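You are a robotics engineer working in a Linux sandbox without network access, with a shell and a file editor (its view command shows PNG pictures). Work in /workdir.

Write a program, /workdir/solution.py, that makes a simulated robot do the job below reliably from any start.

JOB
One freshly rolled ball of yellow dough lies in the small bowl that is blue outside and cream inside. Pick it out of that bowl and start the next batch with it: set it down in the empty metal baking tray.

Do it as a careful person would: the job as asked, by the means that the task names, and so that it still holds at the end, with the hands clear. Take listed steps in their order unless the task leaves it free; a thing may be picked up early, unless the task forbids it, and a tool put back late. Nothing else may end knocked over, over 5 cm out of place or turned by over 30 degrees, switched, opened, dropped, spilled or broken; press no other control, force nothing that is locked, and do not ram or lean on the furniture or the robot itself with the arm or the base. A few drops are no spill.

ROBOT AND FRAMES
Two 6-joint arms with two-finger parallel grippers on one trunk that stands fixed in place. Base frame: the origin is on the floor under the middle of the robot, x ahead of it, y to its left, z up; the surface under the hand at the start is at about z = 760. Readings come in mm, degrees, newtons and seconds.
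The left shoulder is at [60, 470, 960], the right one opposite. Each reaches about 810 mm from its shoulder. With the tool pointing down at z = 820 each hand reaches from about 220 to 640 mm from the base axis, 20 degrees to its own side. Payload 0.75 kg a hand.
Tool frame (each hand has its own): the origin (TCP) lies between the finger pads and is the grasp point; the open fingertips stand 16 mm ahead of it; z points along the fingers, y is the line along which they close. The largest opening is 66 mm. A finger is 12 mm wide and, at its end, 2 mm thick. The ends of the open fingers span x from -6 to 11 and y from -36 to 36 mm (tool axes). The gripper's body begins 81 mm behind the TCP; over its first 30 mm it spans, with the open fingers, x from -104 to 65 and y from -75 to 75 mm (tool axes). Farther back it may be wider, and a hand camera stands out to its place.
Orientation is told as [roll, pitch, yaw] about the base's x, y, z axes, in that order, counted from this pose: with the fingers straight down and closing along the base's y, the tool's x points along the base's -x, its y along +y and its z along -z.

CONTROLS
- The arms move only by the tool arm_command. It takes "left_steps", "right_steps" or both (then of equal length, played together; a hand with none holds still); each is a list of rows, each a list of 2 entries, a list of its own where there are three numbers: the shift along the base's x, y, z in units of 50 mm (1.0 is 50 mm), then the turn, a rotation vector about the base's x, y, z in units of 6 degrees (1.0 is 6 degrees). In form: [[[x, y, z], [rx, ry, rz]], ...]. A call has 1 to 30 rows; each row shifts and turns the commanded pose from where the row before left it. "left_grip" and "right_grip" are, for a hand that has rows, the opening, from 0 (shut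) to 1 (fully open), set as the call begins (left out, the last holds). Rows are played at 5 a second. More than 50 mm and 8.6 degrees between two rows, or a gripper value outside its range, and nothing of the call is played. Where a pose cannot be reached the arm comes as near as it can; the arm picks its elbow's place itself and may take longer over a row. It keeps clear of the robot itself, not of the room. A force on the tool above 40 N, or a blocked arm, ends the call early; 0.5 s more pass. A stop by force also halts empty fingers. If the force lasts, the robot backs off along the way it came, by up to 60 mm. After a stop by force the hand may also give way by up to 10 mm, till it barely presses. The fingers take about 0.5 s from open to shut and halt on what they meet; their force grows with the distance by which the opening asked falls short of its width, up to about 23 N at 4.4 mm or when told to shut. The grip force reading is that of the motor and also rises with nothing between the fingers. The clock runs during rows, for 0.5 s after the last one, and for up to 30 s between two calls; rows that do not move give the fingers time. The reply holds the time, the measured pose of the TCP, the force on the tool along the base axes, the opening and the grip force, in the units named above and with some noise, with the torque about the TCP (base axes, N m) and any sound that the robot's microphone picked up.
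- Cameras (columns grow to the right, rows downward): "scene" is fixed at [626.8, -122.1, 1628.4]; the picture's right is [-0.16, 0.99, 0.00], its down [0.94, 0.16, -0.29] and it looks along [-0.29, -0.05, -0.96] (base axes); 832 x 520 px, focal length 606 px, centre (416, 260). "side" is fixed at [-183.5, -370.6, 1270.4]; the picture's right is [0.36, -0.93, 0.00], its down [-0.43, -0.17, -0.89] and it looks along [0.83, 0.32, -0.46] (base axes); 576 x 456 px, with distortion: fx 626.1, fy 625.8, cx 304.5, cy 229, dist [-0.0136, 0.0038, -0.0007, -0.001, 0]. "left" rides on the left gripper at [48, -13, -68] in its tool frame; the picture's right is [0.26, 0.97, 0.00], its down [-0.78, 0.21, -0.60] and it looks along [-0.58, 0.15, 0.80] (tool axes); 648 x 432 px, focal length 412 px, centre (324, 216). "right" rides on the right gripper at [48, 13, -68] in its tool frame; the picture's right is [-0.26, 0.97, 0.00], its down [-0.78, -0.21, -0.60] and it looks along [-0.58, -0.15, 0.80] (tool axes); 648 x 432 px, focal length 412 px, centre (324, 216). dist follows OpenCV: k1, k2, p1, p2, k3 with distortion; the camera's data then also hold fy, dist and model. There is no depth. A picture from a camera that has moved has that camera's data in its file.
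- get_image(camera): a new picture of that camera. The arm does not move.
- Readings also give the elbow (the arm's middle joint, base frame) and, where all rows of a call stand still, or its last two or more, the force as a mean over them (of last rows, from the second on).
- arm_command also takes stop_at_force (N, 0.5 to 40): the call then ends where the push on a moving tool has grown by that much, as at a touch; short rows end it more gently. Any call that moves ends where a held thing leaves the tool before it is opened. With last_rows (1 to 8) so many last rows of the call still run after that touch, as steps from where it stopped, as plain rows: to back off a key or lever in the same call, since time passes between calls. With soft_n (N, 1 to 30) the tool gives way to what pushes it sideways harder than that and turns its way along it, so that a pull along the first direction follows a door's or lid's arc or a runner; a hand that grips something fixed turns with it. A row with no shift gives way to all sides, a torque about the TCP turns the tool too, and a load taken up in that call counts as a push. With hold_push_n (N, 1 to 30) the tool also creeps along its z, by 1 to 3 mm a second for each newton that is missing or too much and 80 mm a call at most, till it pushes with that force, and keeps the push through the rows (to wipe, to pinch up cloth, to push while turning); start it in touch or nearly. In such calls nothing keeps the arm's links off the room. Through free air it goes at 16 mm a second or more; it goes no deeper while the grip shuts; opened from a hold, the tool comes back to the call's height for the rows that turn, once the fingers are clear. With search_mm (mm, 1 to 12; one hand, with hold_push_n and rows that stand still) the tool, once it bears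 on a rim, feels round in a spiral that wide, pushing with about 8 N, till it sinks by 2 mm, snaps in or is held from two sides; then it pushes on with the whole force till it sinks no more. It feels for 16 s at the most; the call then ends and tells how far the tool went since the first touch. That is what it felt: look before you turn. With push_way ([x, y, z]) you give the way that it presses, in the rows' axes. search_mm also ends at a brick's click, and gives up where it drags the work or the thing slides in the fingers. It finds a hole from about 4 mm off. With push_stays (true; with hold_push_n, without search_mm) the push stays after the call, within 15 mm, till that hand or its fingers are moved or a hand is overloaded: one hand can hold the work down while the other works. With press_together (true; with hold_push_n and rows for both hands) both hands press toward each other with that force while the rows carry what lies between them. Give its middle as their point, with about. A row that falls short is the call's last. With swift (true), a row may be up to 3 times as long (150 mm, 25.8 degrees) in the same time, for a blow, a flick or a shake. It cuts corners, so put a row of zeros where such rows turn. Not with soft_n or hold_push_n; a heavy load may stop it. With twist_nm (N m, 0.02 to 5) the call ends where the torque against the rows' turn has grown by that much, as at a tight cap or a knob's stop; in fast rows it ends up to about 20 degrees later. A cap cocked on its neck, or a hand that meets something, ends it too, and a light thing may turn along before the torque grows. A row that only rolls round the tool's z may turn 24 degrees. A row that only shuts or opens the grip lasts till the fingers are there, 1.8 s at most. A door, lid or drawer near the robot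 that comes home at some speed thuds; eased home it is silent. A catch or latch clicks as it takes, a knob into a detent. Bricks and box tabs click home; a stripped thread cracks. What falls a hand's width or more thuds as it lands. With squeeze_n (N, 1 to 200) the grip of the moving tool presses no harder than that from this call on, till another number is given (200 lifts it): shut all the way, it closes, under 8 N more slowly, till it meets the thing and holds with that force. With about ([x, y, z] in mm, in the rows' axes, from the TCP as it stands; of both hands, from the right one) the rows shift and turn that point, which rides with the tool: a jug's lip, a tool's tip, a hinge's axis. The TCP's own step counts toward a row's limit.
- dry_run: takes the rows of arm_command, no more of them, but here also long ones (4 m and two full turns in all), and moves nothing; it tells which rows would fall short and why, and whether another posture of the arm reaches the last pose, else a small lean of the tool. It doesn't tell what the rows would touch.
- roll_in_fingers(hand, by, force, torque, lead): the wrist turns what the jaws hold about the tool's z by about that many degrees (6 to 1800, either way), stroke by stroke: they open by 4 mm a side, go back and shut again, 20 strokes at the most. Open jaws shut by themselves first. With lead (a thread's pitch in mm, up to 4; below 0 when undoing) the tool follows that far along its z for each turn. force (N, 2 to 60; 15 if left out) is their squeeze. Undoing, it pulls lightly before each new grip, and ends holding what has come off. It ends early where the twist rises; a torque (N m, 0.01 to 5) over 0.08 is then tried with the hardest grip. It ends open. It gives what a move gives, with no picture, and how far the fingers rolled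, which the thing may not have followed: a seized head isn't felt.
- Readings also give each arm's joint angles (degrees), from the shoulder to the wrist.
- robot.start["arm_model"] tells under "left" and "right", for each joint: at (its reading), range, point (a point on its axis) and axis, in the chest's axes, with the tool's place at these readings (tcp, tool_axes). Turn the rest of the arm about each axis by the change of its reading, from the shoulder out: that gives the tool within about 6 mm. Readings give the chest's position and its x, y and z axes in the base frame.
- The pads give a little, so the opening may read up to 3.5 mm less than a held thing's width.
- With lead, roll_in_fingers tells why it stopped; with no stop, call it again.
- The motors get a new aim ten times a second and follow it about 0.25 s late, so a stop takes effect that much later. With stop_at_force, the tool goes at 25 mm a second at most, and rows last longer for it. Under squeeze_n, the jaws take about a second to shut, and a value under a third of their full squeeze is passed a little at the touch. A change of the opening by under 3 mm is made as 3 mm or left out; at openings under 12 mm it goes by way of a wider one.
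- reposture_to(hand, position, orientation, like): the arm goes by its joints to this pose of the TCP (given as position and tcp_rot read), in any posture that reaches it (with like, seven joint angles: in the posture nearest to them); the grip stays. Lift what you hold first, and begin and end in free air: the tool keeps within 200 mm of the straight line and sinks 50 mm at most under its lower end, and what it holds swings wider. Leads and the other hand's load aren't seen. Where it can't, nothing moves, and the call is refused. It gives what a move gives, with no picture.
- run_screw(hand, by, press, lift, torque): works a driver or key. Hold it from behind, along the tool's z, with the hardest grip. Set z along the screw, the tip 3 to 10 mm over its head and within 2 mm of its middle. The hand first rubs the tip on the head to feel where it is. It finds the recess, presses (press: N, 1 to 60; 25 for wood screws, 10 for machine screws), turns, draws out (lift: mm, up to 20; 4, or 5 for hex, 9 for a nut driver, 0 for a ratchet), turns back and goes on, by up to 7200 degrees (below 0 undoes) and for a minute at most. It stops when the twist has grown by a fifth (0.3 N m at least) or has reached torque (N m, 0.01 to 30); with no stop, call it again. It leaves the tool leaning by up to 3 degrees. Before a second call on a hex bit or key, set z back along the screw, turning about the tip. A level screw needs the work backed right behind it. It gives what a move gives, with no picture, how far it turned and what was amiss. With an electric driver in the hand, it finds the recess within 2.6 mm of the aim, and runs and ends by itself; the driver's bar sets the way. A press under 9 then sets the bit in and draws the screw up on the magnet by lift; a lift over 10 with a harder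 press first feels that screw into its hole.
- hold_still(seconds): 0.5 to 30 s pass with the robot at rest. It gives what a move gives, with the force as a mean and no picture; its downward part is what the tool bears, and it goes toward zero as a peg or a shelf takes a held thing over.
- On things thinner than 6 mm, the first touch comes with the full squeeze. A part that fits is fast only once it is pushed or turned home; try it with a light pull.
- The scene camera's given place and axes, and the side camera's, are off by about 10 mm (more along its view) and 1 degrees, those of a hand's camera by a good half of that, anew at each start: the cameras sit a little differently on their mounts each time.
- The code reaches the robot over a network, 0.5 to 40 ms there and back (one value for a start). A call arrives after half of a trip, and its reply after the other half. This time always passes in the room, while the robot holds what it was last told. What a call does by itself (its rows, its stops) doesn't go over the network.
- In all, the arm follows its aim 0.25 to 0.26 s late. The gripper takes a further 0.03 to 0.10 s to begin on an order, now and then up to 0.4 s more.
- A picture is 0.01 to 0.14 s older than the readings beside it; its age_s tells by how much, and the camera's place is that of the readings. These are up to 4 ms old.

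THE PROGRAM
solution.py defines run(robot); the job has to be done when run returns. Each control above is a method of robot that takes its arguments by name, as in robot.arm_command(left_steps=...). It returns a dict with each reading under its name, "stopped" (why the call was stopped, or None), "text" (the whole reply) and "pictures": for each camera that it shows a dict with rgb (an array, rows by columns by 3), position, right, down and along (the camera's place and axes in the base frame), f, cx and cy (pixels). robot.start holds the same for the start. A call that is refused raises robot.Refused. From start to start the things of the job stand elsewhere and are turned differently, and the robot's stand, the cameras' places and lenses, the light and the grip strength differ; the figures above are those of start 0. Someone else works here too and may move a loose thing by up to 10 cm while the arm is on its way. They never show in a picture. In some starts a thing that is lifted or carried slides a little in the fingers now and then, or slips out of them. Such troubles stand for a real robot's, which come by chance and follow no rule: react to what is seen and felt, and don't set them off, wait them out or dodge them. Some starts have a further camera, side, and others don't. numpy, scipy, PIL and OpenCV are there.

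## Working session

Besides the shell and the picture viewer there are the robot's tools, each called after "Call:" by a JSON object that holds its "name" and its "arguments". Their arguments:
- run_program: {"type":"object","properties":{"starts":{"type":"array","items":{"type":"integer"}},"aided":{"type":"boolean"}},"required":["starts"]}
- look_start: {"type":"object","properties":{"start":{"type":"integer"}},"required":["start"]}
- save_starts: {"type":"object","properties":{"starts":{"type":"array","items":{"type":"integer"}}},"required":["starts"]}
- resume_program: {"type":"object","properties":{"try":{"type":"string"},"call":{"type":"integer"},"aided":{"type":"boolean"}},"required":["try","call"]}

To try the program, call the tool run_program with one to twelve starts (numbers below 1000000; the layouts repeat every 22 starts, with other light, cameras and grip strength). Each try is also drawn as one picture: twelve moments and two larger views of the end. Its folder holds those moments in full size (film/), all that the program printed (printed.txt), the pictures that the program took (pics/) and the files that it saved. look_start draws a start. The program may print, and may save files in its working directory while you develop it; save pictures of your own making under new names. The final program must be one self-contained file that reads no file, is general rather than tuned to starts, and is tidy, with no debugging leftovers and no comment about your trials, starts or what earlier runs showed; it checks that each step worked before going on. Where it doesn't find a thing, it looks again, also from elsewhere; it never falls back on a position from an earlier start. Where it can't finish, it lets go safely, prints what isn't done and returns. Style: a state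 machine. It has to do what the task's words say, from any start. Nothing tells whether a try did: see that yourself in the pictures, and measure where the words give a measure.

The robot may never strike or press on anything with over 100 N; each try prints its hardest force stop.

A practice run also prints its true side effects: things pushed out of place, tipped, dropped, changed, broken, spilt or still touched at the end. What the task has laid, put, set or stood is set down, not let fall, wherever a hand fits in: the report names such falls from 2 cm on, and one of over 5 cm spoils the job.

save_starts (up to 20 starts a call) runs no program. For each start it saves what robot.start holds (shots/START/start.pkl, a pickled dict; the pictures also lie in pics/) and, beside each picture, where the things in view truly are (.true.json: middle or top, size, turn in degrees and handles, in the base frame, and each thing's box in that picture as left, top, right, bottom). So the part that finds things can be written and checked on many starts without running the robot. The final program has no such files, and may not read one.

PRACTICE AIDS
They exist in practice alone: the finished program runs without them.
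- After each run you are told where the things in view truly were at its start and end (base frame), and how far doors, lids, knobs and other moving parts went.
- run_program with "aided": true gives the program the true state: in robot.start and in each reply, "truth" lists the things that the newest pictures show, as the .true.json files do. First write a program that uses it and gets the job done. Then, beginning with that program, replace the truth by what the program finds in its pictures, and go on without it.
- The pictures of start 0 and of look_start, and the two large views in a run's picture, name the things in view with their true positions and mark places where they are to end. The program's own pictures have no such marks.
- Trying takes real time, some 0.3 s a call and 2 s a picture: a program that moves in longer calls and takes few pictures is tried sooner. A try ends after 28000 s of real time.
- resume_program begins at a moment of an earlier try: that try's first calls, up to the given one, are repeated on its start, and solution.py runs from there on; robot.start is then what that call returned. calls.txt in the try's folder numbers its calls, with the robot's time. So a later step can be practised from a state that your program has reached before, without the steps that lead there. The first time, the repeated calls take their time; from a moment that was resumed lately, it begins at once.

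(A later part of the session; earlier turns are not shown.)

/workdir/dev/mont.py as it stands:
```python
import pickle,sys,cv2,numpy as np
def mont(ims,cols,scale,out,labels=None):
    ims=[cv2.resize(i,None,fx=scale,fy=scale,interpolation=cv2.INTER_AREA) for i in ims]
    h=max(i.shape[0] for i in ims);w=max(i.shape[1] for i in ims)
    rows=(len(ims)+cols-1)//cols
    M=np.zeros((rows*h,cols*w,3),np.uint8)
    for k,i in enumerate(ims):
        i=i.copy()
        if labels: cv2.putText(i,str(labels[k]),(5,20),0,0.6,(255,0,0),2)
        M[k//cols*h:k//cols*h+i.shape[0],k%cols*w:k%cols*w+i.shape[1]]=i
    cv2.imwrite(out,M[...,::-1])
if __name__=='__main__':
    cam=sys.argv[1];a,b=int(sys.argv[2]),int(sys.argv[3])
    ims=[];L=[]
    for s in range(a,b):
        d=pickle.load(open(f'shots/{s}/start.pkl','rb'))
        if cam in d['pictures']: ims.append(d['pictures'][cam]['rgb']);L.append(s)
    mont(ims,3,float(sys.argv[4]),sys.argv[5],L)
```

```bash
cd /workdir && sed -n 400,800p dev/core.py; echo ------; cat dev/tail.py; ls runs
```

```text
        return not any(self.command(rows[first:first + 30], gap) for first in range(0, len(rows), 30))

    def rise(self, z, pace=35.0):
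        """Go straight up till the readings show this height; False if stopped."""
        for _ in range(3):
            if self.position[2] < z - 6 and not self.move(at_height(self.position, z + 8), pace=pace):
                return False
        return True

    def nudge(self, up, gap=None):
        """Shift the command up or down and let the arm come to rest; False if stopped."""
        return not self.command([[[0, 0, up / 50], [0, 0, 0]], STILL, STILL], gap)

    def park(self):
        """Withdraw to the hand's own side, clear of the work and of the fixed camera's view of it."""
        if np.linalg.norm(self.position - self.rest) > 40:
            self.rise(OVER_BOWL_Z)
            self.move(self.rest, FINGERS_DOWN, pace=45.0, gap=FULL_GAP)

    def look(self):
        """A picture of the hand's camera, placed by the fingertips that it shows."""
        reply = self.robot.get_image(camera=self.side)
        view = View(reply["pictures"][self.side])
        view.position, view.axes = self.camera
        if not self.calibrated and self.gap > 0.9 * FULL_GAP:
            camera = locate_camera(view, self.gap)
            self.camera, self.calibrated = camera or self.camera, camera is not None
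        view.position, view.axes = self.to_base(self.camera[0]), self.camera[1] @ self.rotation.T
        return view

    def ball_near(self, place, within):
        """The ball that the hand's camera sees nearest to this place, or None."""
        def distance(ball):
            return np.linalg.norm(ball.centre() - place)

        return min((ball for ball in find_balls(self.look(), 10) if distance(ball) < within), key=distance, default=None)

    def holds_ball(self):
        """Whether the hand's camera shows dough between the pads, at a first or a second look."""
        between = np.array([[self.to_base(GRASP + [x, 0, z]) for x in range(-5, 6)] for z in range(-3, 6)])
        for _ in range(2):
            view = self.look()
            if view.sample(view.yellow, between).mean() > 0.4:
                return True
        return False


# ---------------------------------------------------------------- the job

class Job:
    """A state machine: each state is a method that returns the next state, or None at the end."""

    MOST_VISITS = 10

    def __init__(self, robot):
        self.robot = robot
        self.hands = [Hand(robot, side) for side in ("right", "left")]
        self.hand = None
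        self.bowl = self.tray = self.ball = self.counter = self.spot = None
        self.other_dough = []
        self.outline = None
        self.lowest = -np.inf
        self.holding = self.laid = False
        self.trouble = ""

    def run(self):
        visits = Counter()
        state = self.survey
        while state:
            visits[state] += 1
            if visits[state] > self.MOST_VISITS:
                state = self.failed(f"the step '{state.__name__}' did not work in {self.MOST_VISITS} tries")
            try:
                state = state()
            except self.robot.Refused as refusal:
                state = None if state == self.give_up else self.failed(f"the robot refused a move ({refusal})")

    def failed(self, trouble):
        self.trouble = trouble
        return self.give_up

    # ---- knowledge of the scene

    def picture(self, camera):
        return View(self.robot.get_image(camera=camera)["pictures"][camera])

    def viewpoints(self):
        """Ever more distant ways to see the counter: the fixed cameras, then the hands' from several places."""
        yield self.picture("scene")
        yield self.picture("scene")
        if "side" in self.robot.start["pictures"]:
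            yield self.picture("side")
        for hand in self.hands:
            for x, y in ((300, 0.7), (330, 0.25), (230, 0.3), (420, 0.55)):
                place = np.array([x, y * hand.shoulder[1], 1060.0])
                hand.move(place, turn([0, 1, 0], 12) @ FINGERS_DOWN)
                yield self.picture(hand.side)
            hand.park()

    def in_bowl(self, point):
        return self.bowl is not None and flat_distance(point, self.bowl) < BOWL_RADIUS - 8

    def floor_under(self, point):
        if self.in_bowl(point):
            return BOWL_FLOOR_Z
        return TRAY_FLOOR_Z if self.tray.margin(point) > 0 else COUNTER_Z

    def our_ball(self, view):
        """The ball in the bowl or, once that is known, a lone ball near its last place; else None."""
        balls = find_balls(view, 3.5)
        places = [ball.at_height(TRAY_FLOOR_Z + BALL_RISE) for ball in balls]
        mine = [place for ball, place in zip(balls, places)
                if 0.7 < np.linalg.norm(place - ball.origin) * ball.size / BALL_RADIUS < 1.4
                and sum(flat_distance(place, other) < 62 for other in places + self.other_dough) == 1
                and (self.in_bowl(place) or self.ball is not None and flat_distance(place, self.ball) < 400)]
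        if not mine:
            return None
        ball = min(mine, key=lambda place: flat_distance(place, self.bowl if self.ball is None else self.ball))
        if self.ball is None:
            self.other_dough = [place for place in places if place is not ball]
        return ball

    def above_ball(self):
        return at_height(self.ball, OVER_BOWL_Z if self.in_bowl(self.ball) else OVER_TRAY_Z)

    def picks_with_ease(self, hand):
        return hand.reaches(self.above_ball(), BOWL_LEAN if self.in_bowl(self.ball) else OPEN_LEAN)

    def grasp_lean(self, hand):
        """The most that the fingers may lean; in the bowl, no more than it takes to reach the ball."""
        if not self.in_bowl(self.ball):
            return 30.0
        return next((lean for lean in np.arange(BOWL_LEAN, 30) if hand.reaches(self.above_ball(), lean)), 30.0)

    def tray_spot(self, hand):
        """A place well inside the tray, the nearer its middle the better, or None if out of the hand's reach."""
        nearest = self.tray.nearest(hand.shoulder, WALL_MARGIN)
        for part in np.linspace(0, 1, 6):
            spot = at_height(self.tray.middle + part * (nearest - self.tray.middle), OVER_TRAY_Z)
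            if hand.stretch(spot, 8.0) < 0.9:
                break
        return spot if hand.reaches(spot, OPEN_LEAN) else None

    def counter_spot(self):
        """The barest place on the counter that both hands reach, or None."""
        points = self.counter.points + UP * (OVER_TRAY_Z - COUNTER_Z)
        room = np.minimum(self.counter.room(), -self.tray.margin(points))
        if self.bowl is not None:
            room = np.minimum(room, flat_distance(points, self.bowl) - BOWL_RADIUS - 15)
        stretch = np.maximum(*(hand.stretch(points, 10.0) for hand in self.hands))
        score = np.minimum(room, 90) - 500 * np.maximum(stretch - 0.87, 0)
        score[(stretch > 0.96) | (room < 35) | (points[..., 0] < 270)] = -np.inf
        best = np.unravel_index(score.argmax(), score.shape)
        return points[best] if np.isfinite(score[best]) else None

    def closing_line(self):
        """The way to close: along a nearby wall, else along a dented ball's length; None if it is free."""
        if self.bowl is not None and 12 < flat_distance(self.ball, self.bowl) < BOWL_RADIUS + 55:
            return np.cross(self.ball - self.bowl, UP)
        if abs(self.tray.margin(self.ball)) < 50:
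            return self.tray.axes[:, np.abs(self.tray.local(self.ball)).argmin()]
        return self.outline.level_axis() if self.outline.oval > 1.17 else None

    def sight_ball(self, within):
        """Update the ball's place from the hand's camera, by its size and by the surface that it lies on."""
        ball = self.hand.ball_near(self.ball, within)
        if ball is None:
            return False
        by_size, by_floor = ball.centre(), ball.at_height(self.floor_under(self.ball) + BALL_RISE)
        place = (by_size + by_floor) / 2 if np.linalg.norm(by_floor - by_size) < 25 else by_size
        if self.in_bowl(self.ball):
            self.bowl = self.bowl + at_height(place - self.ball, 0)
        self.ball, self.outline = place, ball
        return True

    def lower_to_floor(self):
        """Step down till the surface holds the hand back; False if that is not felt where it should be."""
        hand = self.hand
        touch = self.floor_under(hand.position) + TIP_Z
        if not hand.move(at_height(hand.position, touch + 16), pace=10.0):
            return False
        free_forces = [max(hand.lift_force, SLIDING_FORCE)]
        for _ in range(16):
            height = hand.position[2]
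            if not hand.nudge(-2.5):
                return False
            if height - hand.position[2] > 1.5:
                free_forces.append(hand.lift_force)
            elif hand.lift_force > np.median(free_forces) + 1.6:
                return hand.position[2] < touch + 18
        return False

    def let_go(self):
        """Take the weight off the fingertips and open them just enough."""
        self.hand.nudge(6.0)
        self.hand.nudge(0.0, gap=self.hand.gap + 9)
        self.holding = False
        self.ball = self.hand.to_base(GRASP)

    # ---- states

    def survey(self):
        """With both hands withdrawn, find the bowl, the tray and the ball."""
        for hand in self.hands:
            hand.park()
        bowl = tray = ball = None
        for view in self.viewpoints():
            if self.counter is None or ball is None and tray is None and bowl is None:
                self.counter = Map(view, COUNTER_Z)
            bowl = find_bowl(view) if bowl is None else bowl
            self.bowl = self.bowl if bowl is None else bowl
            tray = tray or find_tray(view)
            ball = self.our_ball(view) if ball is None else ball
            if tray and ball is not None:
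                self.tray, self.ball = tray, ball
                return self.plan
        return self.failed("the empty tray was not found" if ball is not None else "the dough ball was not found")

    def plan(self):
        """Finish if the ball lies in the tray; else choose the hand that takes it next."""
        for hand in self.hands:
            hand.park()
        if self.laid and self.tray.margin(self.ball) > 0:
            print("Done: the dough ball lies in the empty baking tray.")
            return None
        self.laid = False
        by_ease = sorted(self.hands, key=lambda hand: hand.stretch(self.above_ball(), 0.0))
        all_the_way = [hand for hand in by_ease if self.picks_with_ease(hand) and self.tray_spot(hand) is not None]
        self.hand = (all_the_way or by_ease)[0]
        if self.hand.stretch(self.above_ball(), 30.0) > 0.98:
            return self.failed("the dough ball is out of reach")
        return self.approach

    def approach(self):
        """Bring the open hand over the ball and find it with the hand's camera."""
        hand, expected = self.hand, self.ball
        rotation = hand.attitude(at_height(self.ball, TRAVEL_Z), 30.0)
        over = at_height(self.ball + rotation[:, 0] * 35, TRAVEL_Z)
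        if not (hand.rise(OVER_BOWL_Z) and hand.move(over, rotation, gap=FULL_GAP)):
            return self.survey
        if not self.sight_ball(within=90.0) or not hand.calibrated:
            return self.survey
        self.lowest = -np.inf
        return self.survey if flat_distance(self.ball, expected) > 65 else self.descend

    def descend(self):
        """Go down in stages, looking after each, till the fingertips stand just over the ball."""
        hand = self.hand
        rotation = hand.attitude(self.above_ball(), self.grasp_lean(hand), self.closing_line())
        for height, within in ((70.0, 35.0), (24.0, 25.0)):
            place = self.ball - rotation @ GRASP + UP * height
            if not (hand.move(place, rotation, pace=18.0, gap=APPROACH_GAP) and self.sight_ball(within)):
                return self.survey
        return self.straddle

    def straddle(self):
        """Steer by the hand's camera till the ball lies between the pads, with the fingertips off the surface."""
        hand = self.hand
        free_force = max(hand.lift_force, SLIDING_FORCE + 0.5)
        for _ in range(10):
            off = hand.to_tool(self.ball) - GRASP
            depth = min(off[2], hand.position[2] - self.lowest)
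            centred = abs(off[0]) < 2.0 and abs(off[1]) < 2.5
            if centred and depth < 1.3:
                return self.grasp
            off[2] = max(depth - (0.5 if centred else 4.0), 0.0)
            if not (hand.move(hand.to_base(off), pace=8.0, rest=3) and self.sight_ball(within=20.0)):
                return self.survey
            if hand.lift_force > free_force + 2:
                self.lowest = hand.position[2] + 3
                return self.descend
        return self.descend

    def grasp(self):
        """Close to a little under the ball's width, lift, and see that the ball came along."""
        hand = self.hand
        width = self.outline.width(hand.rotation[:, 1], self.ball)
        hand.nudge(3.0, gap=width + 4)
        hand.nudge(0.0, gap=width - PINCH)
        self.holding = True
        height = self.above_ball()[2]
        if not hand.rise(height, pace=25.0):
            hand.rise(height, pace=25.0)
        return self.carry if hand.holds_ball() else self.lost

    def carry(self):
        """Look where the tray is now, and carry the ball over it or over a bare place for the other hand."""
        hand = self.hand
        self.tray = find_tray(self.picture("scene"), self.tray.middle) or self.tray
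        self.spot = self.tray_spot(hand)
        if self.spot is None:
            self.spot = self.counter_spot()
        if self.spot is None:
            return self.failed("there is no bare place where the other hand could take the ball over")
        path = np.linspace(hand.position, self.spot, 20)
        near_bowl = self.bowl is not None and flat_distance(path, self.bowl).min() < 2 * BOWL_RADIUS
        over = at_height(self.spot, OVER_BOWL_Z if near_bowl else OVER_TRAY_Z + 8)
        rotation = hand.attitude(over, OPEN_LEAN)
        arrived = (hand.rise(over[2] - 8, pace=25.0) and hand.move(over, rotation, pace=28.0)
                   and hand.move(self.spot - UP * 8, rotation, pace=15.0))
        if not hand.holds_ball():
            return self.lost
        return self.check_spot if arrived else self.carry

    def check_spot(self):
        """Make sure that the tray is still under the ball, or still well away from the place on the counter."""
        was_inside = self.tray.margin(self.spot) > 0
        self.tray = find_tray(self.picture("scene"), self.tray.middle) or self.tray
        margin = self.tray.margin(self.hand.position)
        return self.set_down if (margin > WALL_MARGIN - 22 if was_inside else margin < -30) else self.carry

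    def set_down(self):
        """Lower the ball till it touches, open, and leave straight up."""
        if not self.lower_to_floor():
            return self.carry if self.hand.holds_ball() else self.lost
        self.let_go()
        self.laid = True
        return self.survey

    def lost(self):
        """The ball is not in the fingers: look for it again, around the hand's place."""
        self.holding = False
        self.ball = self.hand.position
        return self.survey

    def give_up(self):
        """Put down what is held, withdraw, and tell what is left undone."""
        print(f"Not done: the dough ball has not been set down in the tray; {self.trouble}.")
        if self.holding:
            self.lower_to_floor()
            self.let_go()
        for hand in self.hands:
            hand.park()


def run(robot):
    Job(robot).run()
------


# ======== development logging ========
np.set_printoptions(precision=1, suppress=True, linewidth=200)
import builtins
LOG = []; STATES = []
def print(*a):
    line = ' '.join(map(str, a)); LOG.append(line)
    if line.startswith('['): STATES.append(line[1:line.index(']')][:4])
    elif 'MOVED' in line or 'STOP' in line or 'one' in line[:8]: STATES.append('<' + ' '.join(line.split())[:130] + '>')
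class Spy:
    def __init__(self, robot):
        self.r = robot; self.start = robot.start; self.Refused = robot.Refused; self.t = 0; self.n = 0; self.job = None
        self.truth = {}; self.note(robot.start); self.last = None
    def note(self, rep):
        T = rep.get('truth') or []
        for t in T:
            if t['name'] in ('small bowl', 'spare baking tray') and 'centre' in t:
                old = self.truth.get(t['name'])
                if old is not None and np.linalg.norm(np.array(old) - t['centre']) > 3: print('      !! MOVED', t['name'], old, '->', t['centre'], t['yaw'])
                self.truth[t['name']] = t['centre']
        B = [t for t in T if t['name'] == 'dough ball']
        if 'others' not in self.truth and B:
            self.truth['others'] = self.truth['small bowl']
        if B:
            o = self.truth['others']
            B = [t for t in B if not (t['centre'][0] > o[0] + 190 and t['centre'][1] < o[1] + 20 and t['centre'][2] < 776)]
        self.ball = B[0] if B else None
    def tb(self):
        b = self.ball
        if not b: return 'T none'
        K = np.array(b['corners']) if 'corners' in b else np.zeros((4, 3))
        return 'T %s top+%.0f ext %s' % (np.array(b['centre']), b.get('top_z', 0) - b['centre'][2], np.ptp(K, axis=0)[:2])
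    def arm_command(self, **k):
        rep = self.r.arm_command(**k); self.n += 1; self.t = rep['t']
        s = 'left' if 'left_steps' in k else 'right'
        print('    #%d %.1f %s %s rot %s F %s gap %.1f%s' % (self.n, rep['t'], s[0], np.array(rep[s + '_position']), np.array(rep[s + '_tcp_rot']), np.array(rep.get(s + '_mean force') or rep[s + '_contact_force']), rep[s + '_finger_gap'], ' STOP ' + str(rep['stopped'])[16:] if rep['stopped'] else ''))
        for line in rep['text'].split('\n'):
            if line.split(':')[0] not in self.start and 'mean force' not in line and 'joints allow' not in line and 'stops so far' not in line and 'stopped in' not in line: print('       text:', line[:200])
        return rep
    def get_image(self, camera):
        rep = self.r.get_image(camera=camera); self.n += 1; self.note(rep)
        return rep
def run(robot):
    spy = Spy(robot); job = Job(spy)
    def wrap(name):
        f = getattr(Job, name)
        def g(self):
            print('[%s] t=%.1f #%d' % (name, spy.t, spy.n))
            r = f(self)
            if name == 'survey': print('   bowl', self.bowl, 'ball', self.ball, 'tray', self.tray and (self.tray.middle, round(self.tray.support, 2)), spy.tb())
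            if name in ('carry', 'check_spot'): print('   spot', self.spot, 'tray', self.tray.middle, round(self.tray.support, 2), spy.truth.get('spare baking tray'))
            return r
        g.__name__ = name; setattr(Job, name, g)
    for n in 'survey plan approach descend straddle grasp carry check_spot set_down lost give_up'.split():
        if hasattr(Job, n): wrap(n)
    sb = Job.sight_ball
    def sight_ball(self, within):
        ok = sb(self, within); h = self.hand; b = self.outline
        print('      see#%d' % spy.n, ok and 'tool %s size %s w %.1f oval %.2f axis %.0f base %s' % (h.to_tool(self.ball), h.to_tool(b.centre())[2:], b.width(h.rotation[:, 1], self.ball), b.oval, azimuth(b.level_axis()) % 180, self.ball), spy.tb())
        return ok
    Job.sight_ball = sight_ball
    hb = Hand.holds_ball
    def holds_ball(self):
        ok = hb(self); print('      holds#%d' % spy.n, ok, spy.tb()); return ok
    Hand.holds_ball = holds_ball
    try: job.run()
    finally:
        open('log.txt', 'w').write('\n'.join(LOG) + '\n'); builtins.print(' '.join(STATES))
003_start0
004_start4
004_start6
005_start0
005_start3
005_start6
006_start14
006_start2
007_start3
008_start1
008_start2
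008_start5
008_start6
008_start7
008_start9
009_start1
009_start5
009_start6
009_start9
010_start10
010_start11
010_start12
010_start13
010_start15
010_start16
010_start17
010_start18
010_start19
010_start20
010_start21
010_start8
011_start15
```

```bash
cd /workdir && cat dev/show.py; cat runs/010_start10/log.txt | cut -c1-220 | sed -n 1,140p; cat solution.py | tail -50
```

```text
import sys,glob,cv2,os
sys.path.insert(0,'/workdir/dev')
from mont import mont
out=sys.argv[1];cols=int(sys.argv[2]);sc=float(sys.argv[3])
fs=sys.argv[4:]
mont([cv2.imread(f)[...,::-1] for f in fs],cols,sc,out,[os.path.basename(f)[:-4] for f in fs])
[survey] t=0.0 #0
    #1 2.4 r [ 270.9 -420.6 1003.5] rot [ 0.4 -0.1  0.1] F [11.6  4.   2.6] gap 66.0
    #2 4.7 l [ 270.9  420.3 1003.5] rot [-0.4  0.6 -0.1] F [11.4 -2.4  5.3] gap 66.0
   bowl [460. -76. 827.] ball [460.6 -78.2 773. ] tray (array([601.1, 169.2]), 0.66) T [450. -90. 778.] top+13 ext [28. 25.]
[plan] t=4.7 #3
[approach] t=4.7 #3
    #4 10.6 r [ 433.3 -107.7  911.3] rot [ 0.4 -5.9 43.8] F [-14.4 -14.1  -2.4] gap 66.0
      see#5 tool [-10.3  -6.2 136.7] size [138.4] w 25.5 oval 1.11 axis 11 base [454.5 -94.7 776.4] T [450. -90. 778.] top+13 ext [28. 25.]
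[descend] t=10.6 #5
    #6 12.5 r [455.5 -91.7 854.6] rot [ 0.2  0.1 44.3] F [-17.4 -16.6  -0.9] gap 40.0
      see#7 tool [ 3.  -0.4 77.6] size [78.7] w 25.6 oval 1.12 axis 9 base [453.3 -94.  777. ] T [450. -90. 778.] top+13 ext [28. 25.]
    #8 13.9 r [458.3 -91.3 814.1] rot [-0.1 -0.3 43.7] F [2.1 1.1 4.8] gap 40.0
      see#9 tool [ 6.1  3.3 37.4] size [38.8] w 25.4 oval 1.11 axis 9 base [451.8 -93.1 776.6] T [450. -90. 778.] top+13 ext [28. 25.]
[straddle] t=13.9 #9
    #10 16.0 r [454.8 -90.4 789.9] rot [-0.1 -0.3 43.6] F [2.7 1.5 5. ] gap 40.0
      see#11 tool [ 4.1  1.8 13.3] size [14.7] w 25.4 oval 1.11 axis 7 base [450.7 -91.9 776.6] T [450. -90. 778.] top+13 ext [28. 25.]
    #12 17.4 r [452.6 -89.4 785.9] rot [-0.2 -0.3 43.6] F [3.  1.7 4.8] gap 40.0
      see#13 tool [ 2.7 -0.1  9.4] size [10.9] w 25.3 oval 1.11 axis 9 base [450.7 -91.3 776.5] T [450. -90. 778.] top+13 ext [28. 25.]
[grasp] t=17.4 #13
    #14 18.6 r [451.6 -89.9 784.9] rot [-0.1 -0.1 43.4] F [1.5 1.  3. ] gap 29.0
    #15 24.5 r [451.  -90.3 783.2] rot [-0.1 -0.1 43.4] F [5.  4.5 3.3] gap 22.0
    #16 26.2 r [449.3 -92.  861.5] rot [-0.2  2.3 43.4] F [ 0.3 -0.3 -8.6] gap 22.0
    #17 27.1 r [449.8 -91.6 886.2] rot [-0.2  2.3 43.4] F [-0.3 -1.  -7.8] gap 22.0
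      holds#18 True T [447. -92. 879.] top+14 ext [29. 25.]
[carry] t=27.1 #18
    #20 31.1 r [347.8   6.4 885.1] rot [ 0.2 -3.3 58.6] F [ 0.   0.6 -3.6] gap 22.0
    #21 32.8 r [348.2  12.7 841.7] rot [ 0.1 -5.4 59.2] F [2.4 3.5 6.3] gap 22.0
      holds#22 True T [347.  13. 835.] top+14 ext [27. 27.]
   spot [346.   8. 829.] tray [601.1 169.2] 0.68 [591.0, 157.0, 774.0]
[check_spot] t=32.8 #22
   spot [346.   8. 829.] tray [601.1 169.2] 0.68 [591.0, 157.0, 774.0]
[set_down] t=32.8 #23
    #24 37.3 r [348.   12.4 791.4] rot [ 0.1 -5.4 59.3] F [0.7 1.2 4.5] gap 22.0
    #25 38.4 r [347.9  12.3 788.9] rot [ 0.1 -5.4 59.3] F [1.3 2.9 5. ] gap 22.0
    #26 39.5 r [347.9  12.5 786.3] rot [ 0.1 -5.4 59.3] F [1.5 2.1 5. ] gap 22.0
    #27 40.6 r [348.1  12.9 784.1] rot [ 0.1 -5.5 59.3] F [1.9 3.2 5.1] gap 22.0
    #28 41.8 r [347.9  12.6 780.7] rot [ 0.1 -5.4 59.3] F [0.1 0.3 5.1] gap 22.0
    #29 42.9 r [348.   12.7 779.3] rot [ 0.1 -5.4 59.3] F [1.7 3.4 4.9] gap 22.0
    #30 44.0 r [347.4  11.8 776.4] rot [ 0.1 -5.4 59.3] F [2.7 3.8 4.7] gap 22.0
    #31 45.1 r [347.9  12.1 775.6] rot [ 0.1 -5.5 59.3] F [3.  4.5 8.7] gap 22.1
    #32 46.2 r [347.9  12.  775.6] rot [ 0.1 -5.4 59.3] F [ 6.1 10.4  4.8] gap 22.0
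    #33 47.5 r [344.5  13.8 775.8] rot [ 0.2 -5.5 59.7] F [ 8.8 17.2  4.8] gap 30.7
[survey] t=47.5 #33
    #34 49.1 r [343.7   7.9 859.7] rot [ 0.1 -2.6 59.7] F [ 0.8  0.6 -7.9] gap 31.0
    #35 49.8 r [344.    8.  884.5] rot [ 0.1 -2.6 59.8] F [ 0.9 -0.2 -8.4] gap 31.0
    #36 53.1 r [ 276.7 -416.3 1029.5] rot [-0.5 -2.5  0. ] F [10.9  4.3  3. ] gap 66.0
   bowl [458. -76. 827.] ball [358.4  27.4 773. ] tray (array([601.1, 169.2]), 0.67) T [347.  13. 769.] top+14 ext [27. 26.]
[plan] t=53.1 #37
[approach] t=53.1 #37
    #38 59.4 l [337.9  62.5 908.7] rot [ -0.6  -0.4 -55.7] F [-10.3  17.6  -1.9] gap 66.0
      see#39 tool [-53.5 -20.3 139. ] size [138.7] w 28.0 oval 1.14 axis 33 base [350.6   5.3 770.3] T [347.  13. 769.] top+14 ext [27. 26.]
[descend] t=59.4 #39
    #40 61.7 l [352.8   3.5 849.4] rot [ -0.2   0.  -58. ] F [-12.9  23.1  -1.1] gap 40.0
      see#41 tool [ 2.9 -0.9 79.2] size [79.] w 28.1 oval 1.15 axis 30 base [350.2   5.4 770.2] T [347.  13. 769.] top+14 ext [27. 26.]
    #42 63.0 l [353.1  -0.4 808.4] rot [  0.1  -0.5 -58. ] F [ 4.5 -4.8  5.8] gap 40.0
      see#43 tool [ 8.6 -1.4 37.9] size [37.4] w 28.1 oval 1.14 axis 31 base [347.6   5.9 770.4] T [347.  13. 769.] top+14 ext [27. 26.]
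[straddle] t=63.0 #43
    #44 65.2 l [349.    2.8 783.6] rot [  0.1  -0.5 -58. ] F [ 3.6 -4.7  4.7] gap 40.0
      see#45 tool [ 4.5 -1.4 12.7] size [11.9] w 28.1 oval 1.13 axis 31 base [345.5   5.8 770.8] T [347.  13. 769.] top+14 ext [27. 26.]
    #46 66.6 l [346.6   3.7 779.9] rot [  0.1  -0.4 -58. ] F [ 4.  -5.7  4.6] gap 40.0
      see#47 tool [ 2.7 -0.2  9. ] size [8.1] w 28.1 oval 1.13 axis 31 base [345.    5.9 770.9] T [347.  13. 769.] top+14 ext [27. 26.]
[grasp] t=66.6 #47
    #48 67.8 l [345.6   4.9 779. ] rot [  0.3   0.1 -57.9] F [-7.8 14.   2.4] gap 32.0
    #49 69.8 l [345.3   4.8 778.8] rot [  0.3   0.1 -58.1] F [-2.2  4.2  2.7] gap 25.3
    #50 71.7 l [342.3  10.8 815.4] rot [  0.3   2.3 -58. ] F [ 3.8 -4.3 -7.5] gap 25.3
    #51 72.6 l [343.    9.8 835.4] rot [  0.3   2.3 -58. ] F [-1.7  3.4 -8.7] gap 25.3
      holds#53 True T [346.  13. 769.] top+14 ext [25. 26.]
[carry] t=72.6 #53
    #55 76.1 l [344.5   7.6 877.5] rot [  0.3   2.3 -57.9] F [-1.2  2.4 -9. ] gap 25.3
    #56 79.6 l [555.4 205.2 900.2] rot [  0.1  -6.5 -28.2] F [-23.4  11.8  -3. ] gap 25.3
    #57 81.7 l [559.8 207.4 825.2] rot [ -0.1  -5.1 -27.4] F [ 5.2 -3.8  5.6] gap 25.3
      holds#59 False T [346.  13. 769.] top+14 ext [25. 26.]
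   spot [557.6 209.7 829. ] tray [601.1 169.2] 0.69 [591.0, 157.0, 774.0]
[lost] t=81.7 #59
[survey] t=81.7 #59
    #60 82.9 l [553.4 211.  854.8] rot [ -0.1  -2.2 -27.3] F [-1.8  1.1 -8.4] gap 25.3
    #61 83.8 l [555.7 209.9 885.8] rot [ -0.1  -2.2 -27.3] F [-3.6  1.3 -7.7] gap 25.3
    #62 86.7 l [ 279.2  421.  1029.8] rot [ 0.2 -2.8 -0.3] F [11.5 -3.3  4.5] gap 65.3
   bowl [458. -76. 827.] ball [357.6  27.6 773. ] tray (array([601.1, 169.2]), 0.66) T [346.  13. 769.] top+14 ext [25. 26.]
[plan] t=86.7 #63
[approach] t=86.7 #63
    #64 92.7 l [334.9  61.2 908.7] rot [ -0.2   0.2 -55.5] F [-11.2  16.8  -3.1] gap 65.3
      see#65 tool [-55.9 -18.9 140.1] size [141.7] w 26.1 oval 1.01 axis 47 base [350.3   4.5 768.5] T [346.  13. 769.] top+14 ext [25. 26.]
[descend] t=92.7 #65
    #66 94.7 l [352.2   1.6 846.9] rot [ -0.1   0.4 -58. ] F [-14.4  23.4  -0.3] gap 40.3
      see#67 tool [ 4.2  0.2 78.1] size [79.3] w 26.2 oval 1.02 axis 19 base [349.8   5.6 768.8] T [346.  13. 769.] top+14 ext [25. 26.]
    #68 96.0 l [352.6  -0.1 806.7] rot [ -0.1  -0.6 -58.3] F [ 2.9 -5.4  5.2] gap 40.3
      see#69 tool [ 8.5 -1.4 37. ] size [37.5] w 26.3 oval 1.02 axis 33 base [347.1   6.  769.6] T [346.  13. 769.] top+14 ext [25. 26.]
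[straddle] t=96.0 #69
    #70 98.2 l [348.7   3.4 782.7] rot [ -0.1  -0.7 -58.4] F [ 4.  -4.9  5.2] gap 40.3
      see#71 tool [ 4.4 -1.6 12.5] size [12.4] w 26.4 oval 1.01 axis 46 base [345.1   6.2 770.1] T [346.  13. 769.] top+14 ext [25. 26.]
    #72 99.6 l [347.4   3.3 780.3] rot [ -0.1  -0.6 -58.4] F [ 3.5 -5.   5.1] gap 40.3
      see#73 tool [ 3.9 -0.4  9.9] size [9.6] w 26.4 oval 1.01 axis 37 base [345.    6.3 770.3] T [346.  13. 769.] top+14 ext [25. 26.]
[grasp] t=99.6 #73
    #74 100.8 l [346.4   4.6 778.1] rot [ -0.1  -0.4 -58.4] F [ 1.9 -2.8  1.9] gap 30.4
    #75 106.7 l [345.8   5.1 777.8] rot [ -0.1  -0.1 -58.4] F [-5.1  8.8  1.4] gap 23.3
    #76 108.0 l [341.6   9.9 814.7] rot [ -0.1   2.3 -58.4] F [-1.7  3.5 -7.8] gap 23.3
    #77 108.9 l [342.6   8.4 837.6] rot [ -0.1   2.3 -58.4] F [-0.7  3.3 -8.9] gap 23.3
      holds#78 True T [342.  17. 829.] top+14 ext [26. 27.]
[carry] t=108.9 #78
    #80 112.4 l [344.    6.1 875.2] rot [  0.    2.3 -58.4] F [-1.7  3.  -7.9] gap 23.3
    #81 116.0 l [555.9 205.  900. ] rot [  0.2  -6.8 -27.9] F [-23.9  12.4  -2.6] gap 23.3
    #82 118.1 l [558.6 209.8 823.8] rot [  0.   -4.4 -27.6] F [-9.4  3.7  3.3] gap 23.3
      holds#83 True T [558. 214. 815.] top+14 ext [24. 20.]
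   spot [557.6 209.7 829. ] tray [601.1 169.2] 0.68 [591.0, 157.0, 774.0]
[check_spot] t=118.1 #83
   spot [557.6 209.7 829. ] tray [603.  171.3] 0.46 [591.0, 157.0, 774.0]
[set_down] t=118.1 #84
    #85 121.2 l [561.  208.9 798.1] rot [  0.   -4.9 -27.6] F [ 5.6 -3.6  5.4] gap 23.3
    #86 122.3 l [560.  209.2 794.9] rot [ -0.1  -4.7 -27.6] F [ 3.  -2.   5.1] gap 23.3
    #87 123.4 l [560.4 209.  793.4] rot [ -0.1  -4.9 -27.6] F [ 5.3 -3.2  5.1] gap 23.3
    #88 124.5 l [560.4 209.5 790.5] rot [ -0.1  -4.9 -27.6] F [ 4.6 -3.3  5. ] gap 23.3
    #89 125.7 l [560.5 209.5 787.4] rot [ -0.1  -4.8 -27.6] F [ 3.6 -2.4  4.9] gap 23.3
    #90 126.8 l [560.7 210.  784.5] rot [ -0.1  -4.8 -27.6] F [ 4.2 -2.6  5.2] gap 23.3
    #91 127.9 l [560.6 210.  782.6] rot [ -0.1  -4.9 -27.6] F [ 4.8 -3.2  5.1] gap 23.3
    #92 129.0 l [560.7 210.  780.3] rot [ -0.1  -4.9 -27.6] F [ 3.7 -2.1  6.6] gap 23.3
    #93 130.1 l [560.8 210.  780.2] rot [ -0.1  -4.9 -27.6] F [ 1.4 -1.4  9.9] gap 23.3
    #94 131.2 l [560.8 210.  780.3] rot [ -0.1  -4.9 -27.6] F [-0.8 -0.1  5.8] gap 23.3
    #95 132.5 l [560.  208.8 780.7] rot [ -0.4  -4.9 -27.6] F [-4.9  1.7  4.3] gap 32.2
[survey] t=132.5 #95
    #96 134.1 l [555.1 211.9 857.7] rot [ -0.4  -2.  -27.6] F [-3.4  0.8 -8.4] gap 32.3
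    #97 135.1 l [556.7 211.6 884.8] rot [ -0.4  -1.9 -27.6] F [-3.5  1.6 -7.9] gap 32.3
    #98 138.0 l [ 277.6  420.6 1029.1] rot [ 0.3 -3.   0.3] F [11.3 -3.6  3.5] gap 66.0
   bowl [460. -78. 827.] ball [567.5 232.5 773. ] tray (array([601. , 171.2]), 0.65) T [560. 218. 772.] top+14 ext [20. 23.]
[plan] t=138.0 #99
Done: the dough ball lies in the empty baking tray.
import numpy as np
np.set_printoptions(precision=1, suppress=True, linewidth=200)
S=[[0,0,0],[0,0,0]]
def run(robot):
    def cmd(tag, rows, gap=None, **k):
        if gap is not None: k['right_grip']=gap/66
        r=robot.arm_command(right_steps=rows, **k)
        i=robot.get_image(camera='right')
        B=[t for t in i['truth'] if t['name']=='dough ball' and t['centre'][0]<500]
        print(tag, r['t'], r['right_position'], r['right_tcp_rot'][:2], 'gap', r['right_finger_gap'], r['right_grip_force'], r['stopped'], B and (B[0]['centre'], B[0]['top_z']))
    cmd('pre', [[[0,0,3/50],[0,0,0]],S,S], 29.5)
    cmd('close', [S]*3, 22.0)
    for i in range(10): cmd('up', [[[0,0,4/50],[0,0,0]],S])
```

```bash
cd /workdir && cat runs/010_start15/log.txt | cut -c1-220 | sed -n 1,120p; cat runs/011_start15/printed.txt | cut -c1-200; ls runs/010_start10/pics | head -80
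```

```text
[survey] t=0.0 #0
    #1 2.3 r [ 270.4 -421.7 1004.5] rot [0.4 0.  0. ] F [9.5 4.4 1. ] gap 65.9
    #2 4.6 l [ 272.2  423.  1004.1] rot [-0.5  0.4 -0.2] F [12.1 -3.4  5.3] gap 65.9
   bowl [ 394. -146.  827.] ball [ 394.8 -146.9  773. ] tray (array([544., 124.]), 0.82) T [ 400. -140.  778.] top+13 ext [28. 25.]
[plan] t=4.6 #3
[approach] t=4.6 #3
    #4 10.1 r [ 368.3 -175.9  910.5] rot [ 0.4 -0.2 43.5] F [ -9.2 -10.1  -1.8] gap 65.9
      see#5 tool [-46.2  -3.4 134.9] size [137.2] w 25.4 oval 1.10 axis 14 base [ 403.9 -145.5  775.7] T [ 400. -140.  778.] top+13 ext [28. 25.]
[descend] t=10.1 #5
    #6 12.2 r [ 404.  -143.5  854.1] rot [ 0.   0.5 43.8] F [ -8.6 -10.6   1.9] gap 40.0
      see#7 tool [ 0.5 -0.2 77.6] size [79.] w 25.5 oval 1.11 axis 10 base [ 403.3 -144.5  776.6] T [ 400. -140.  778.] top+13 ext [28. 25.]
    #8 13.6 r [ 409.5 -138.9  812.9] rot [ 0.  -0.3 43.6] F [0.8 1.7 4.9] gap 40.0
      see#9 tool [ 8.8  2.1 36.2] size [37.5] w 25.4 oval 1.12 axis 10 base [ 401.8 -143.3  776.7] T [ 400. -140.  778.] top+13 ext [28. 25.]
[straddle] t=13.6 #9
    #10 15.6 r [ 404.6 -141.7  790.3] rot [ 0.  -0.6 43.5] F [2.7 1.4 5. ] gap 40.0
      see#11 tool [ 3.5  2.6 13.6] size [14.9] w 25.5 oval 1.11 axis 9 base [ 400.4 -142.1  776.7] T [ 400. -140.  778.] top+13 ext [28. 25.]
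    #12 17.0 r [ 402.7 -140.3  789.3] rot [ 0.  -0.5 43.5] F [1.4 0.3 4.9] gap 40.0
      see#13 tool [ 2.9  0.2 12.5] size [13.8] w 25.5 oval 1.11 axis 8 base [ 400.5 -142.1  776.7] T [ 400. -140.  778.] top+13 ext [28. 25.]
    #14 18.4 r [ 402.2 -140.6  786.5] rot [ 0.  -0.4 43.5] F [-1.4 -1.9  4.9] gap 40.0
      see#15 tool [2.6 0.3 9.9] size [11.3] w 25.5 oval 1.11 axis 6 base [ 400.2 -142.1  776.6] T [ 400. -140.  778.] top+13 ext [28. 25.]
[grasp] t=18.4 #15
    #16 19.5 r [ 401.5 -140.   786.6] rot [ 0.  -0.3 43.6] F [-1.  -1.5  2.7] gap 30.0
    #17 20.9 r [ 401.4 -140.   786.5] rot [ 0.  -0.3 43.3] F [-3.4 -3.7  1.6] gap 22.3
    #18 22.6 r [ 399.3 -141.7  867.3] rot [ 0.   1.9 43.4] F [ 0.7 -0.2 -8.2] gap 22.3
    #19 23.3 r [ 400.2 -140.5  885.2] rot [ 0.   1.9 43.4] F [ 0.4 -0.3 -8.2] gap 22.3
      holds#21 False T [ 395. -142.  781.] top+11 ext [25. 25.]
[lost] t=23.3 #21
[survey] t=23.3 #21
    #22 25.9 r [ 274.6 -417.3 1019.7] rot [-0.2 -2.4  0.2] F [8.6 3.2 2.5] gap 65.9
   bowl [ 394. -144.  827.] ball [ 389.5 -148.8  773. ] tray (array([544., 124.]), 0.82) T [ 395. -142.  781.] top+11 ext [25. 25.]
[plan] t=25.9 #23
[approach] t=25.9 #23
    #24 30.8 r [ 361.7 -178.8  910.2] rot [ 0.   0.2 43.8] F [ -8.7 -10.   -1.8] gap 65.9
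      see#25 tool [-49.8  -2.3 133.7] size [135.4] w 24.3 oval 1.24 axis 64 base [ 398.9 -146.3  776.3] T [ 395. -142.  781.] top+11 ext [25. 25.]
[descend] t=30.8 #25
    #26 34.3 r [ 399.5 -147.   855.4] rot [ -0.9  -0.6 -25.6] F [-10.1 -10.4   0.8] gap 40.0
      see#27 tool [ 1.5  1.9 79.9] size [82.4] w 28.4 oval 1.22 axis 56 base [ 399.2 -146.1  775.5] T [ 395. -142.  781.] top+11 ext [25. 25.]
    #28 35.6 r [ 404.4 -145.2  812.5] rot [  0.4  -0.3 -26.5] F [0.9 2.6 4.9] gap 40.0
      see#29 tool [ 7.3 -2.9 36.3] size [38.2] w 28.3 oval 1.21 axis 56 base [ 396.9 -144.4  776.1] T [ 395. -142.  781.] top+11 ext [25. 25.]
[straddle] t=35.6 #29
    #30 37.6 r [ 401.4 -148.   788.8] rot [  0.4  -0.3 -26.5] F [2.8 1.4 5.4] gap 40.0
      see#31 tool [ 7.6  1.6 11.8] size [12.9] w 28.3 oval 1.20 axis 57 base [ 395.4 -143.1  776.9] T [ 395. -142.  781.] top+11 ext [25. 25.]
    #32 39.0 r [ 398.3 -145.2  788. ] rot [  0.4  -0.2 -26.4] F [-1.2 -2.   4.3] gap 40.0
      see#33 tool [ 3.6  0.8 10.9] size [11.8] w 28.3 oval 1.20 axis 56 base [ 395.5 -142.8  777.1] T [ 395. -142.  781.] top+11 ext [25. 25.]
    #34 40.4 r [ 397.2 -145.   785.9] rot [  0.1  -0.1 -26.4] F [-4.2 -4.7  4.5] gap 40.0
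      see#35 tool [2.7 1.4 8.6] size [9.3] w 28.3 oval 1.19 axis 57 base [ 395.4 -142.5  777.3] T [ 395. -142.  781.] top+11 ext [25. 25.]
[grasp] t=40.4 #35
    #36 41.6 r [ 396.4 -143.9  785.9] rot [  0.3   0.2 -26.7] F [-2.9 -2.5  0.9] gap 32.1
    #37 42.9 r [ 396.1 -145.1  785.7] rot [ -0.1   0.  -26.6] F [-3.6 -4.5  0.9] gap 24.6
    #38 44.6 r [ 394.1 -146.3  868.6] rot [ -1.8   0.6 -26.6] F [-0.2 -0.9 -8.8] gap 24.6
    #39 45.3 r [ 395.3 -145.2  884.7] rot [ -1.8   0.6 -26.6] F [ 0.4 -0.5 -8.3] gap 24.6
      holds#41 False T [ 388. -146.  781.] top+13 ext [27. 22.]
[lost] t=45.3 #41
[survey] t=45.3 #41
    #42 47.9 r [ 275.5 -419.4 1019. ] rot [ 2.6 -0.1 -0.2] F [9.8 2.9 1.8] gap 65.7
   bowl [ 394. -146.  827.] ball [ 384. -153.  773.] tray (array([544., 124.]), 0.82) T [ 388. -146.  781.] top+13 ext [27. 22.]
[plan] t=47.9 #43
[approach] t=47.9 #43
    #44 53.0 r [ 357.4 -181.2  912.9] rot [ 0.1  0.1 43.9] F [-10.1  -9.3  -2.2] gap 65.7
      see#45 tool [-49.1  -3.4 138.4] size [142.] w 28.2 oval 1.23 axis 151 base [ 394.8 -149.6  774.4] T [ 388. -146.  781.] top+13 ext [27. 22.]
[descend] t=53.0 #45
    #46 54.8 r [ 392.7 -147.2  851.9] rot [-0.1  0.3 35.9] F [-10.7  -9.5   2.1] gap 39.8
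      see#47 tool [-0.1 -2.1 77.6] size [81.2] w 27.7 oval 1.27 axis 153 base [ 393.8 -149.2  774.3] T [ 388. -146.  781.] top+13 ext [27. 22.]
    #48 56.1 r [ 399.8 -144.6  810.8] rot [ 0.  -0.7 34.9] F [2.  2.8 4.8] gap 39.8
      see#49 tool [ 8.7  2.1 35. ] size [37.3] w 27.6 oval 1.25 axis 153 base [ 391.8 -147.6  775.7] T [ 388. -146.  781.] top+13 ext [27. 22.]
[straddle] t=56.1 #49
    #50 58.1 r [ 396.9 -147.4  788.4] rot [ 0.  -0.7 34.8] F [2.7 1.6 4.9] gap 39.8
      see#51 tool [ 5.   4.5 11.4] size [12.5] w 27.4 oval 1.19 axis 152 base [ 390.4 -146.5  776.9] T [ 388. -146.  781.] top+13 ext [28. 22.]
    #52 59.5 r [ 393.3 -145.2  787.4] rot [ 0.  -0.6 34.8] F [3.1 2.  4. ] gap 39.8
      see#53 tool [ 3.   0.6 10.5] size [11.5] w 27.3 oval 1.18 axis 153 base [ 390.5 -146.4  776.9] T [ 388. -146.  781.] top+13 ext [28. 22.]
[grasp] t=59.5 #53
    #54 60.7 r [ 392.4 -144.9  787.3] rot [ 0.  -0.5 34.4] F [0.8 0.1 1.7] gap 31.6
    #55 62.0 r [ 392.1 -145.   787.1] rot [ 0.  -0.5 34.4] F [2.5 1.9 1. ] gap 23.8
    #56 63.7 r [ 389.  -146.8  868.5] rot [-0.3  1.6 34.5] F [ 1.  -1.  -8.7] gap 23.8
    #57 64.4 r [ 389.  -146.4  885. ] rot [-0.3  1.6 34.5] F [ 0.7 -0.6 -7.9] gap 23.8
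      holds#58 True T [ 383. -146.  878.] top+12 ext [25. 24.]
[carry] t=64.4 #58
    #60 68.4 r [313.    6.2 894.7] rot [ 0.5 -1.7 61.9] F [-10.8 -18.6  -2.2] gap 23.8
    #61 70.3 r [310.7   8.1 823.8] rot [ 0.  -0.7 62.7] F [2.2 2.7 5.3] gap 23.8
      holds#62 True T [306.   6. 817.] top+13 ext [27. 26.]
   spot [310.   6. 829.] tray [544. 124.] 0.82 [553.0, 132.0, 774.0]
[check_spot] t=70.3 #62
   spot [310.   6. 829.] tray [544. 124.] 0.81 [553.0, 132.0, 774.0]
[set_down] t=70.3 #63
    #64 74.3 r [310.3   7.9 792.6] rot [ 0.  -0.7 62.7] F [1.8 3.  5.4] gap 23.8
    #65 75.5 r [309.8   7.2 788. ] rot [ 0.  -0.4 62.7] F [-1.8 -3.2  4.8] gap 23.8
    #66 76.6 r [309.6   7.3 785.9] rot [ 0.  -0.4 62.7] F [-1.3 -3.4  4.4] gap 23.8
    #67 77.7 r [310.1   8.  783.8] rot [ 0.  -0.7 62.7] F [1.2 1.8 4.4] gap 23.8
    #68 78.8 r [310.3   8.3 781.5] rot [ 0.  -0.7 62.7] F [1.9 2.9 4.7] gap 23.8
    #69 79.9 r [310.2   7.9 778.2] rot [ 0.  -0.7 62.7] F [1.1 1.7 4.9] gap 23.8
    #70 81.0 r [310.1   7.3 775.3] rot [ 0.  -0.5 62.7] F [-1.6 -4.5  4.7] gap 23.7
    #71 82.1 r [310.3   7.6 775. ] rot [-0.1 -0.6 62.7] F [0.9 1.1 7.8] gap 23.7
    #72 83.2 r [310.2   7.6 775. ] rot [-0.1 -0.5 62.7] F [-1.3 -2.8  1.9] gap 23.7
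    #73 84.6 r [307.7   7.9 776.4] rot [ 0.2  0.  62.7] F [ -7.5 -13.3   2.2] gap 32.8
[survey] t=84.6 #73
    #74 86.1 r [307.1   5.7 862.5] rot [ 0.1  2.1 62.8] F [ 0.1  0.4 -7.8] gap 32.8
    #75 86.8 r [307.1   6.1 884. ] rot [ 0.1  2.1 62.8] F [ 0.   0.8 -7.6] gap 32.8
    #76 90.1 r [ 273.9 -416.8 1027.8] rot [-0.3 -2.4 -0.1] F [10.3  3.2  3.1] gap 65.7
   bowl [ 394. -146.  827.] ball [302.2  -3.  773. ] tray (array([544., 124.]), 0.82) T [306.   4. 770.] top+13 ext [26. 26.]
[plan] t=90.1 #77
[approach] t=90.1 #77
    #78 96.8 l [283.4  33.1 910.1] rot [ -0.5  -0.3 -62.3] F [-9.8 19.2 -2.3] gap 65.9
      see#79 tool [-34.1   7.4 136. ] size [131.7] w 27.7 oval 1.07 axis 22 base [305.1   5.1 774.2] T [306.   4. 770.] top+13 ext [26. 26.]
[descend] t=96.8 #79
    #80 98.9 l [302.9   2.4 852.3] rot [ -0.1   0.1 -62.7] F [-10.   18.6   1.8] gap 40.0
      see#81 tool [ 0.2  5.1 79.8] size [77.3] w 27.9 oval 1.10 axis 21 base [307.1   5.  772.5] T [306.   4. 770.] top+13 ext [26. 26.]
    #82 100.3 l [310.8  -2.5 810.6] rot [  0.   -0.5 -62.3] F [ 1.3 -4.7  4.2] gap 40.0
      see#83 tool [ 8.8 -0.1 38.4] size [36.2] w 28.0 oval 1.09 axis 21 base [306.8   5.  772.2] T [306.   4. 770.] top+13 ext [26. 26.]
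[straddle] t=100.3 #83
    #84 102.5 l [308.4   2.5 784.8] rot [  0.   -0.5 -62.3] F [ 1.9 -4.3  5.4] gap 40.0
      see#85 tool [ 3.9 -0.5 12.6] size [10.4] w 27.8 oval 1.06 axis 13 base [306.2   5.6 772.2] T [306.   4. 770.] top+13 ext [26. 26.]
    #86 103.8 l [307.8   3.8 781.6] rot [  0.   -0.5 -62.2] F [ 1.2 -3.5  5.2] gap 40.0
      see#87 tool [ 2.9 -0.7  9.4] size [7.3] w 27.8 oval 1.06 axis 12 base [305.9   6.  772.1] T [306.   4. 770.] top+13 ext [26. 26.]
[grasp] t=103.8 #87
    #88 105.0 l [308.2   4.6 780.3] rot [  0.2  -0.4 -62.4] F [ 0.5 -0.7  2.6] gap 32.1
    #89 106.3 l [307.3   5.9 780.1] rot [  0.1   0.  -62.3] F [-5.8 10.7  2.3] gap 23.9
    #90 107.6 l [304.5  11.1 814.3] rot [  0.1   2.6 -62.3] F [-1.4  1.8 -8.6] gap 23.9
    #91 108.5 l [305.4   9.6 836.2] rot [  0.1   2.7 -62.3] F [-1.1  1.  -8.8] gap 23.9
      holds#92 True T [304.   9. 826.] top+13 ext [27. 27.]
[carry] t=108.5 #92
pre 19.5 [401.6, -140.0, 786.1] [0.0, -0.3] gap 30.0 0.0 None ([400.0, -140.0, 778.0], 791.0)
close 20.6 [401.5, -140.0, 786.1] [0.0, -0.3] gap 22.1 0.2 None ([400.0, -140.0, 778.0], 791.0)
up 21.5 [400.2, -141.3, 786.4] [0.0, 0.2] gap 22.0 0.4 None ([399.0, -141.0, 778.0], 791.0)
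up 22.5 [399.2, -142.7, 786.3] [-0.1, 0.7] gap 22.0 0.6 None ([397.0, -142.0, 778.0], 792.0)
up 23.4 [398.4, -143.2, 786.6] [-0.1, 1.1] gap 22.0 0.2 None ([397.0, -143.0, 778.0], 792.0)
up 24.3 [397.1, -144.2, 786.7] [-0.1, 1.5] gap 22.0 0.2 None ([395.0, -144.0, 778.0], 792.0)
up 25.3 [396.9, -144.2, 790.0] [-0.1, 1.5] gap 22.0 0.5 None ([395.0, -144.0, 781.0], 795.0)
up 26.2 [396.5, -144.8, 793.8] [-0.2, 1.7] gap 22.0 0.2 None ([394.0, -145.0, 785.0], 799.0)
up 27.1 [396.3, -144.9, 796.4] [-0.2, 1.9] gap 22.0 0.3 None ([394.0, -145.0, 788.0], 802.0)
up 28.1 [396.3, -144.6, 800.6] [-0.2, 1.8] gap 22.0 0.6 None ([394.0, -144.0, 792.0], 806.0)
up 29.0 [396.5, -144.4, 804.9] [-0.2, 1.8] gap 22.0 0.4 None ([394.0, -144.0, 796.0], 810.0)
up 29.9 [396.8, -144.1, 808.8] [-0.2, 1.9] gap 22.0 0.2 None ([394.0, -144.0, 800.0], 814.0)
000_left.json
000_left.png
000_right.json
000_right.png
000_scene.json
000_scene.png
000_side.json
000_side.png
003_scene.json
003_scene.png
006_right.json
006_right.png
008_right.json
008_right.png
010_right.json
010_right.png
013_right.json
013_right.png
015_right.json
015_right.png
021_right.json
021_right.png
022_scene.json
022_scene.png
026_right.json
026_right.png
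027_scene.json
027_scene.png
044_scene.json
044_scene.png
047_left.json
047_left.png
049_left.json
049_left.png
051_left.json
051_left.png
054_left.json
054_left.png
056_left.json
056_left.png
062_left.json
062_left.png
063_left.json
063_left.png
064_scene.json
064_scene.png
069_left.json
069_left.png
070_left.json
070_left.png
075_scene.json
075_scene.png
078_left.json
078_left.png
080_left.json
080_left.png
082_left.json
082_left.png
085_left.json
085_left.png
087_left.json
087_left.png
093_left.json
093_left.png
094_scene.json
094_scene.png
099_left.json
099_left.png
100_scene.json
100_scene.png
117_scene.json
117_scene.png
```

```bash
cd /workdir && P=runs/010_start10/pics; python3 dev/show.py /tmp/a.png 3 0.7 $P/056_left.png $P/062_left.png $P/063_left.png $P/069_left.png $P/093_left.png $P/021_right.png
```

```text
(no output)
```

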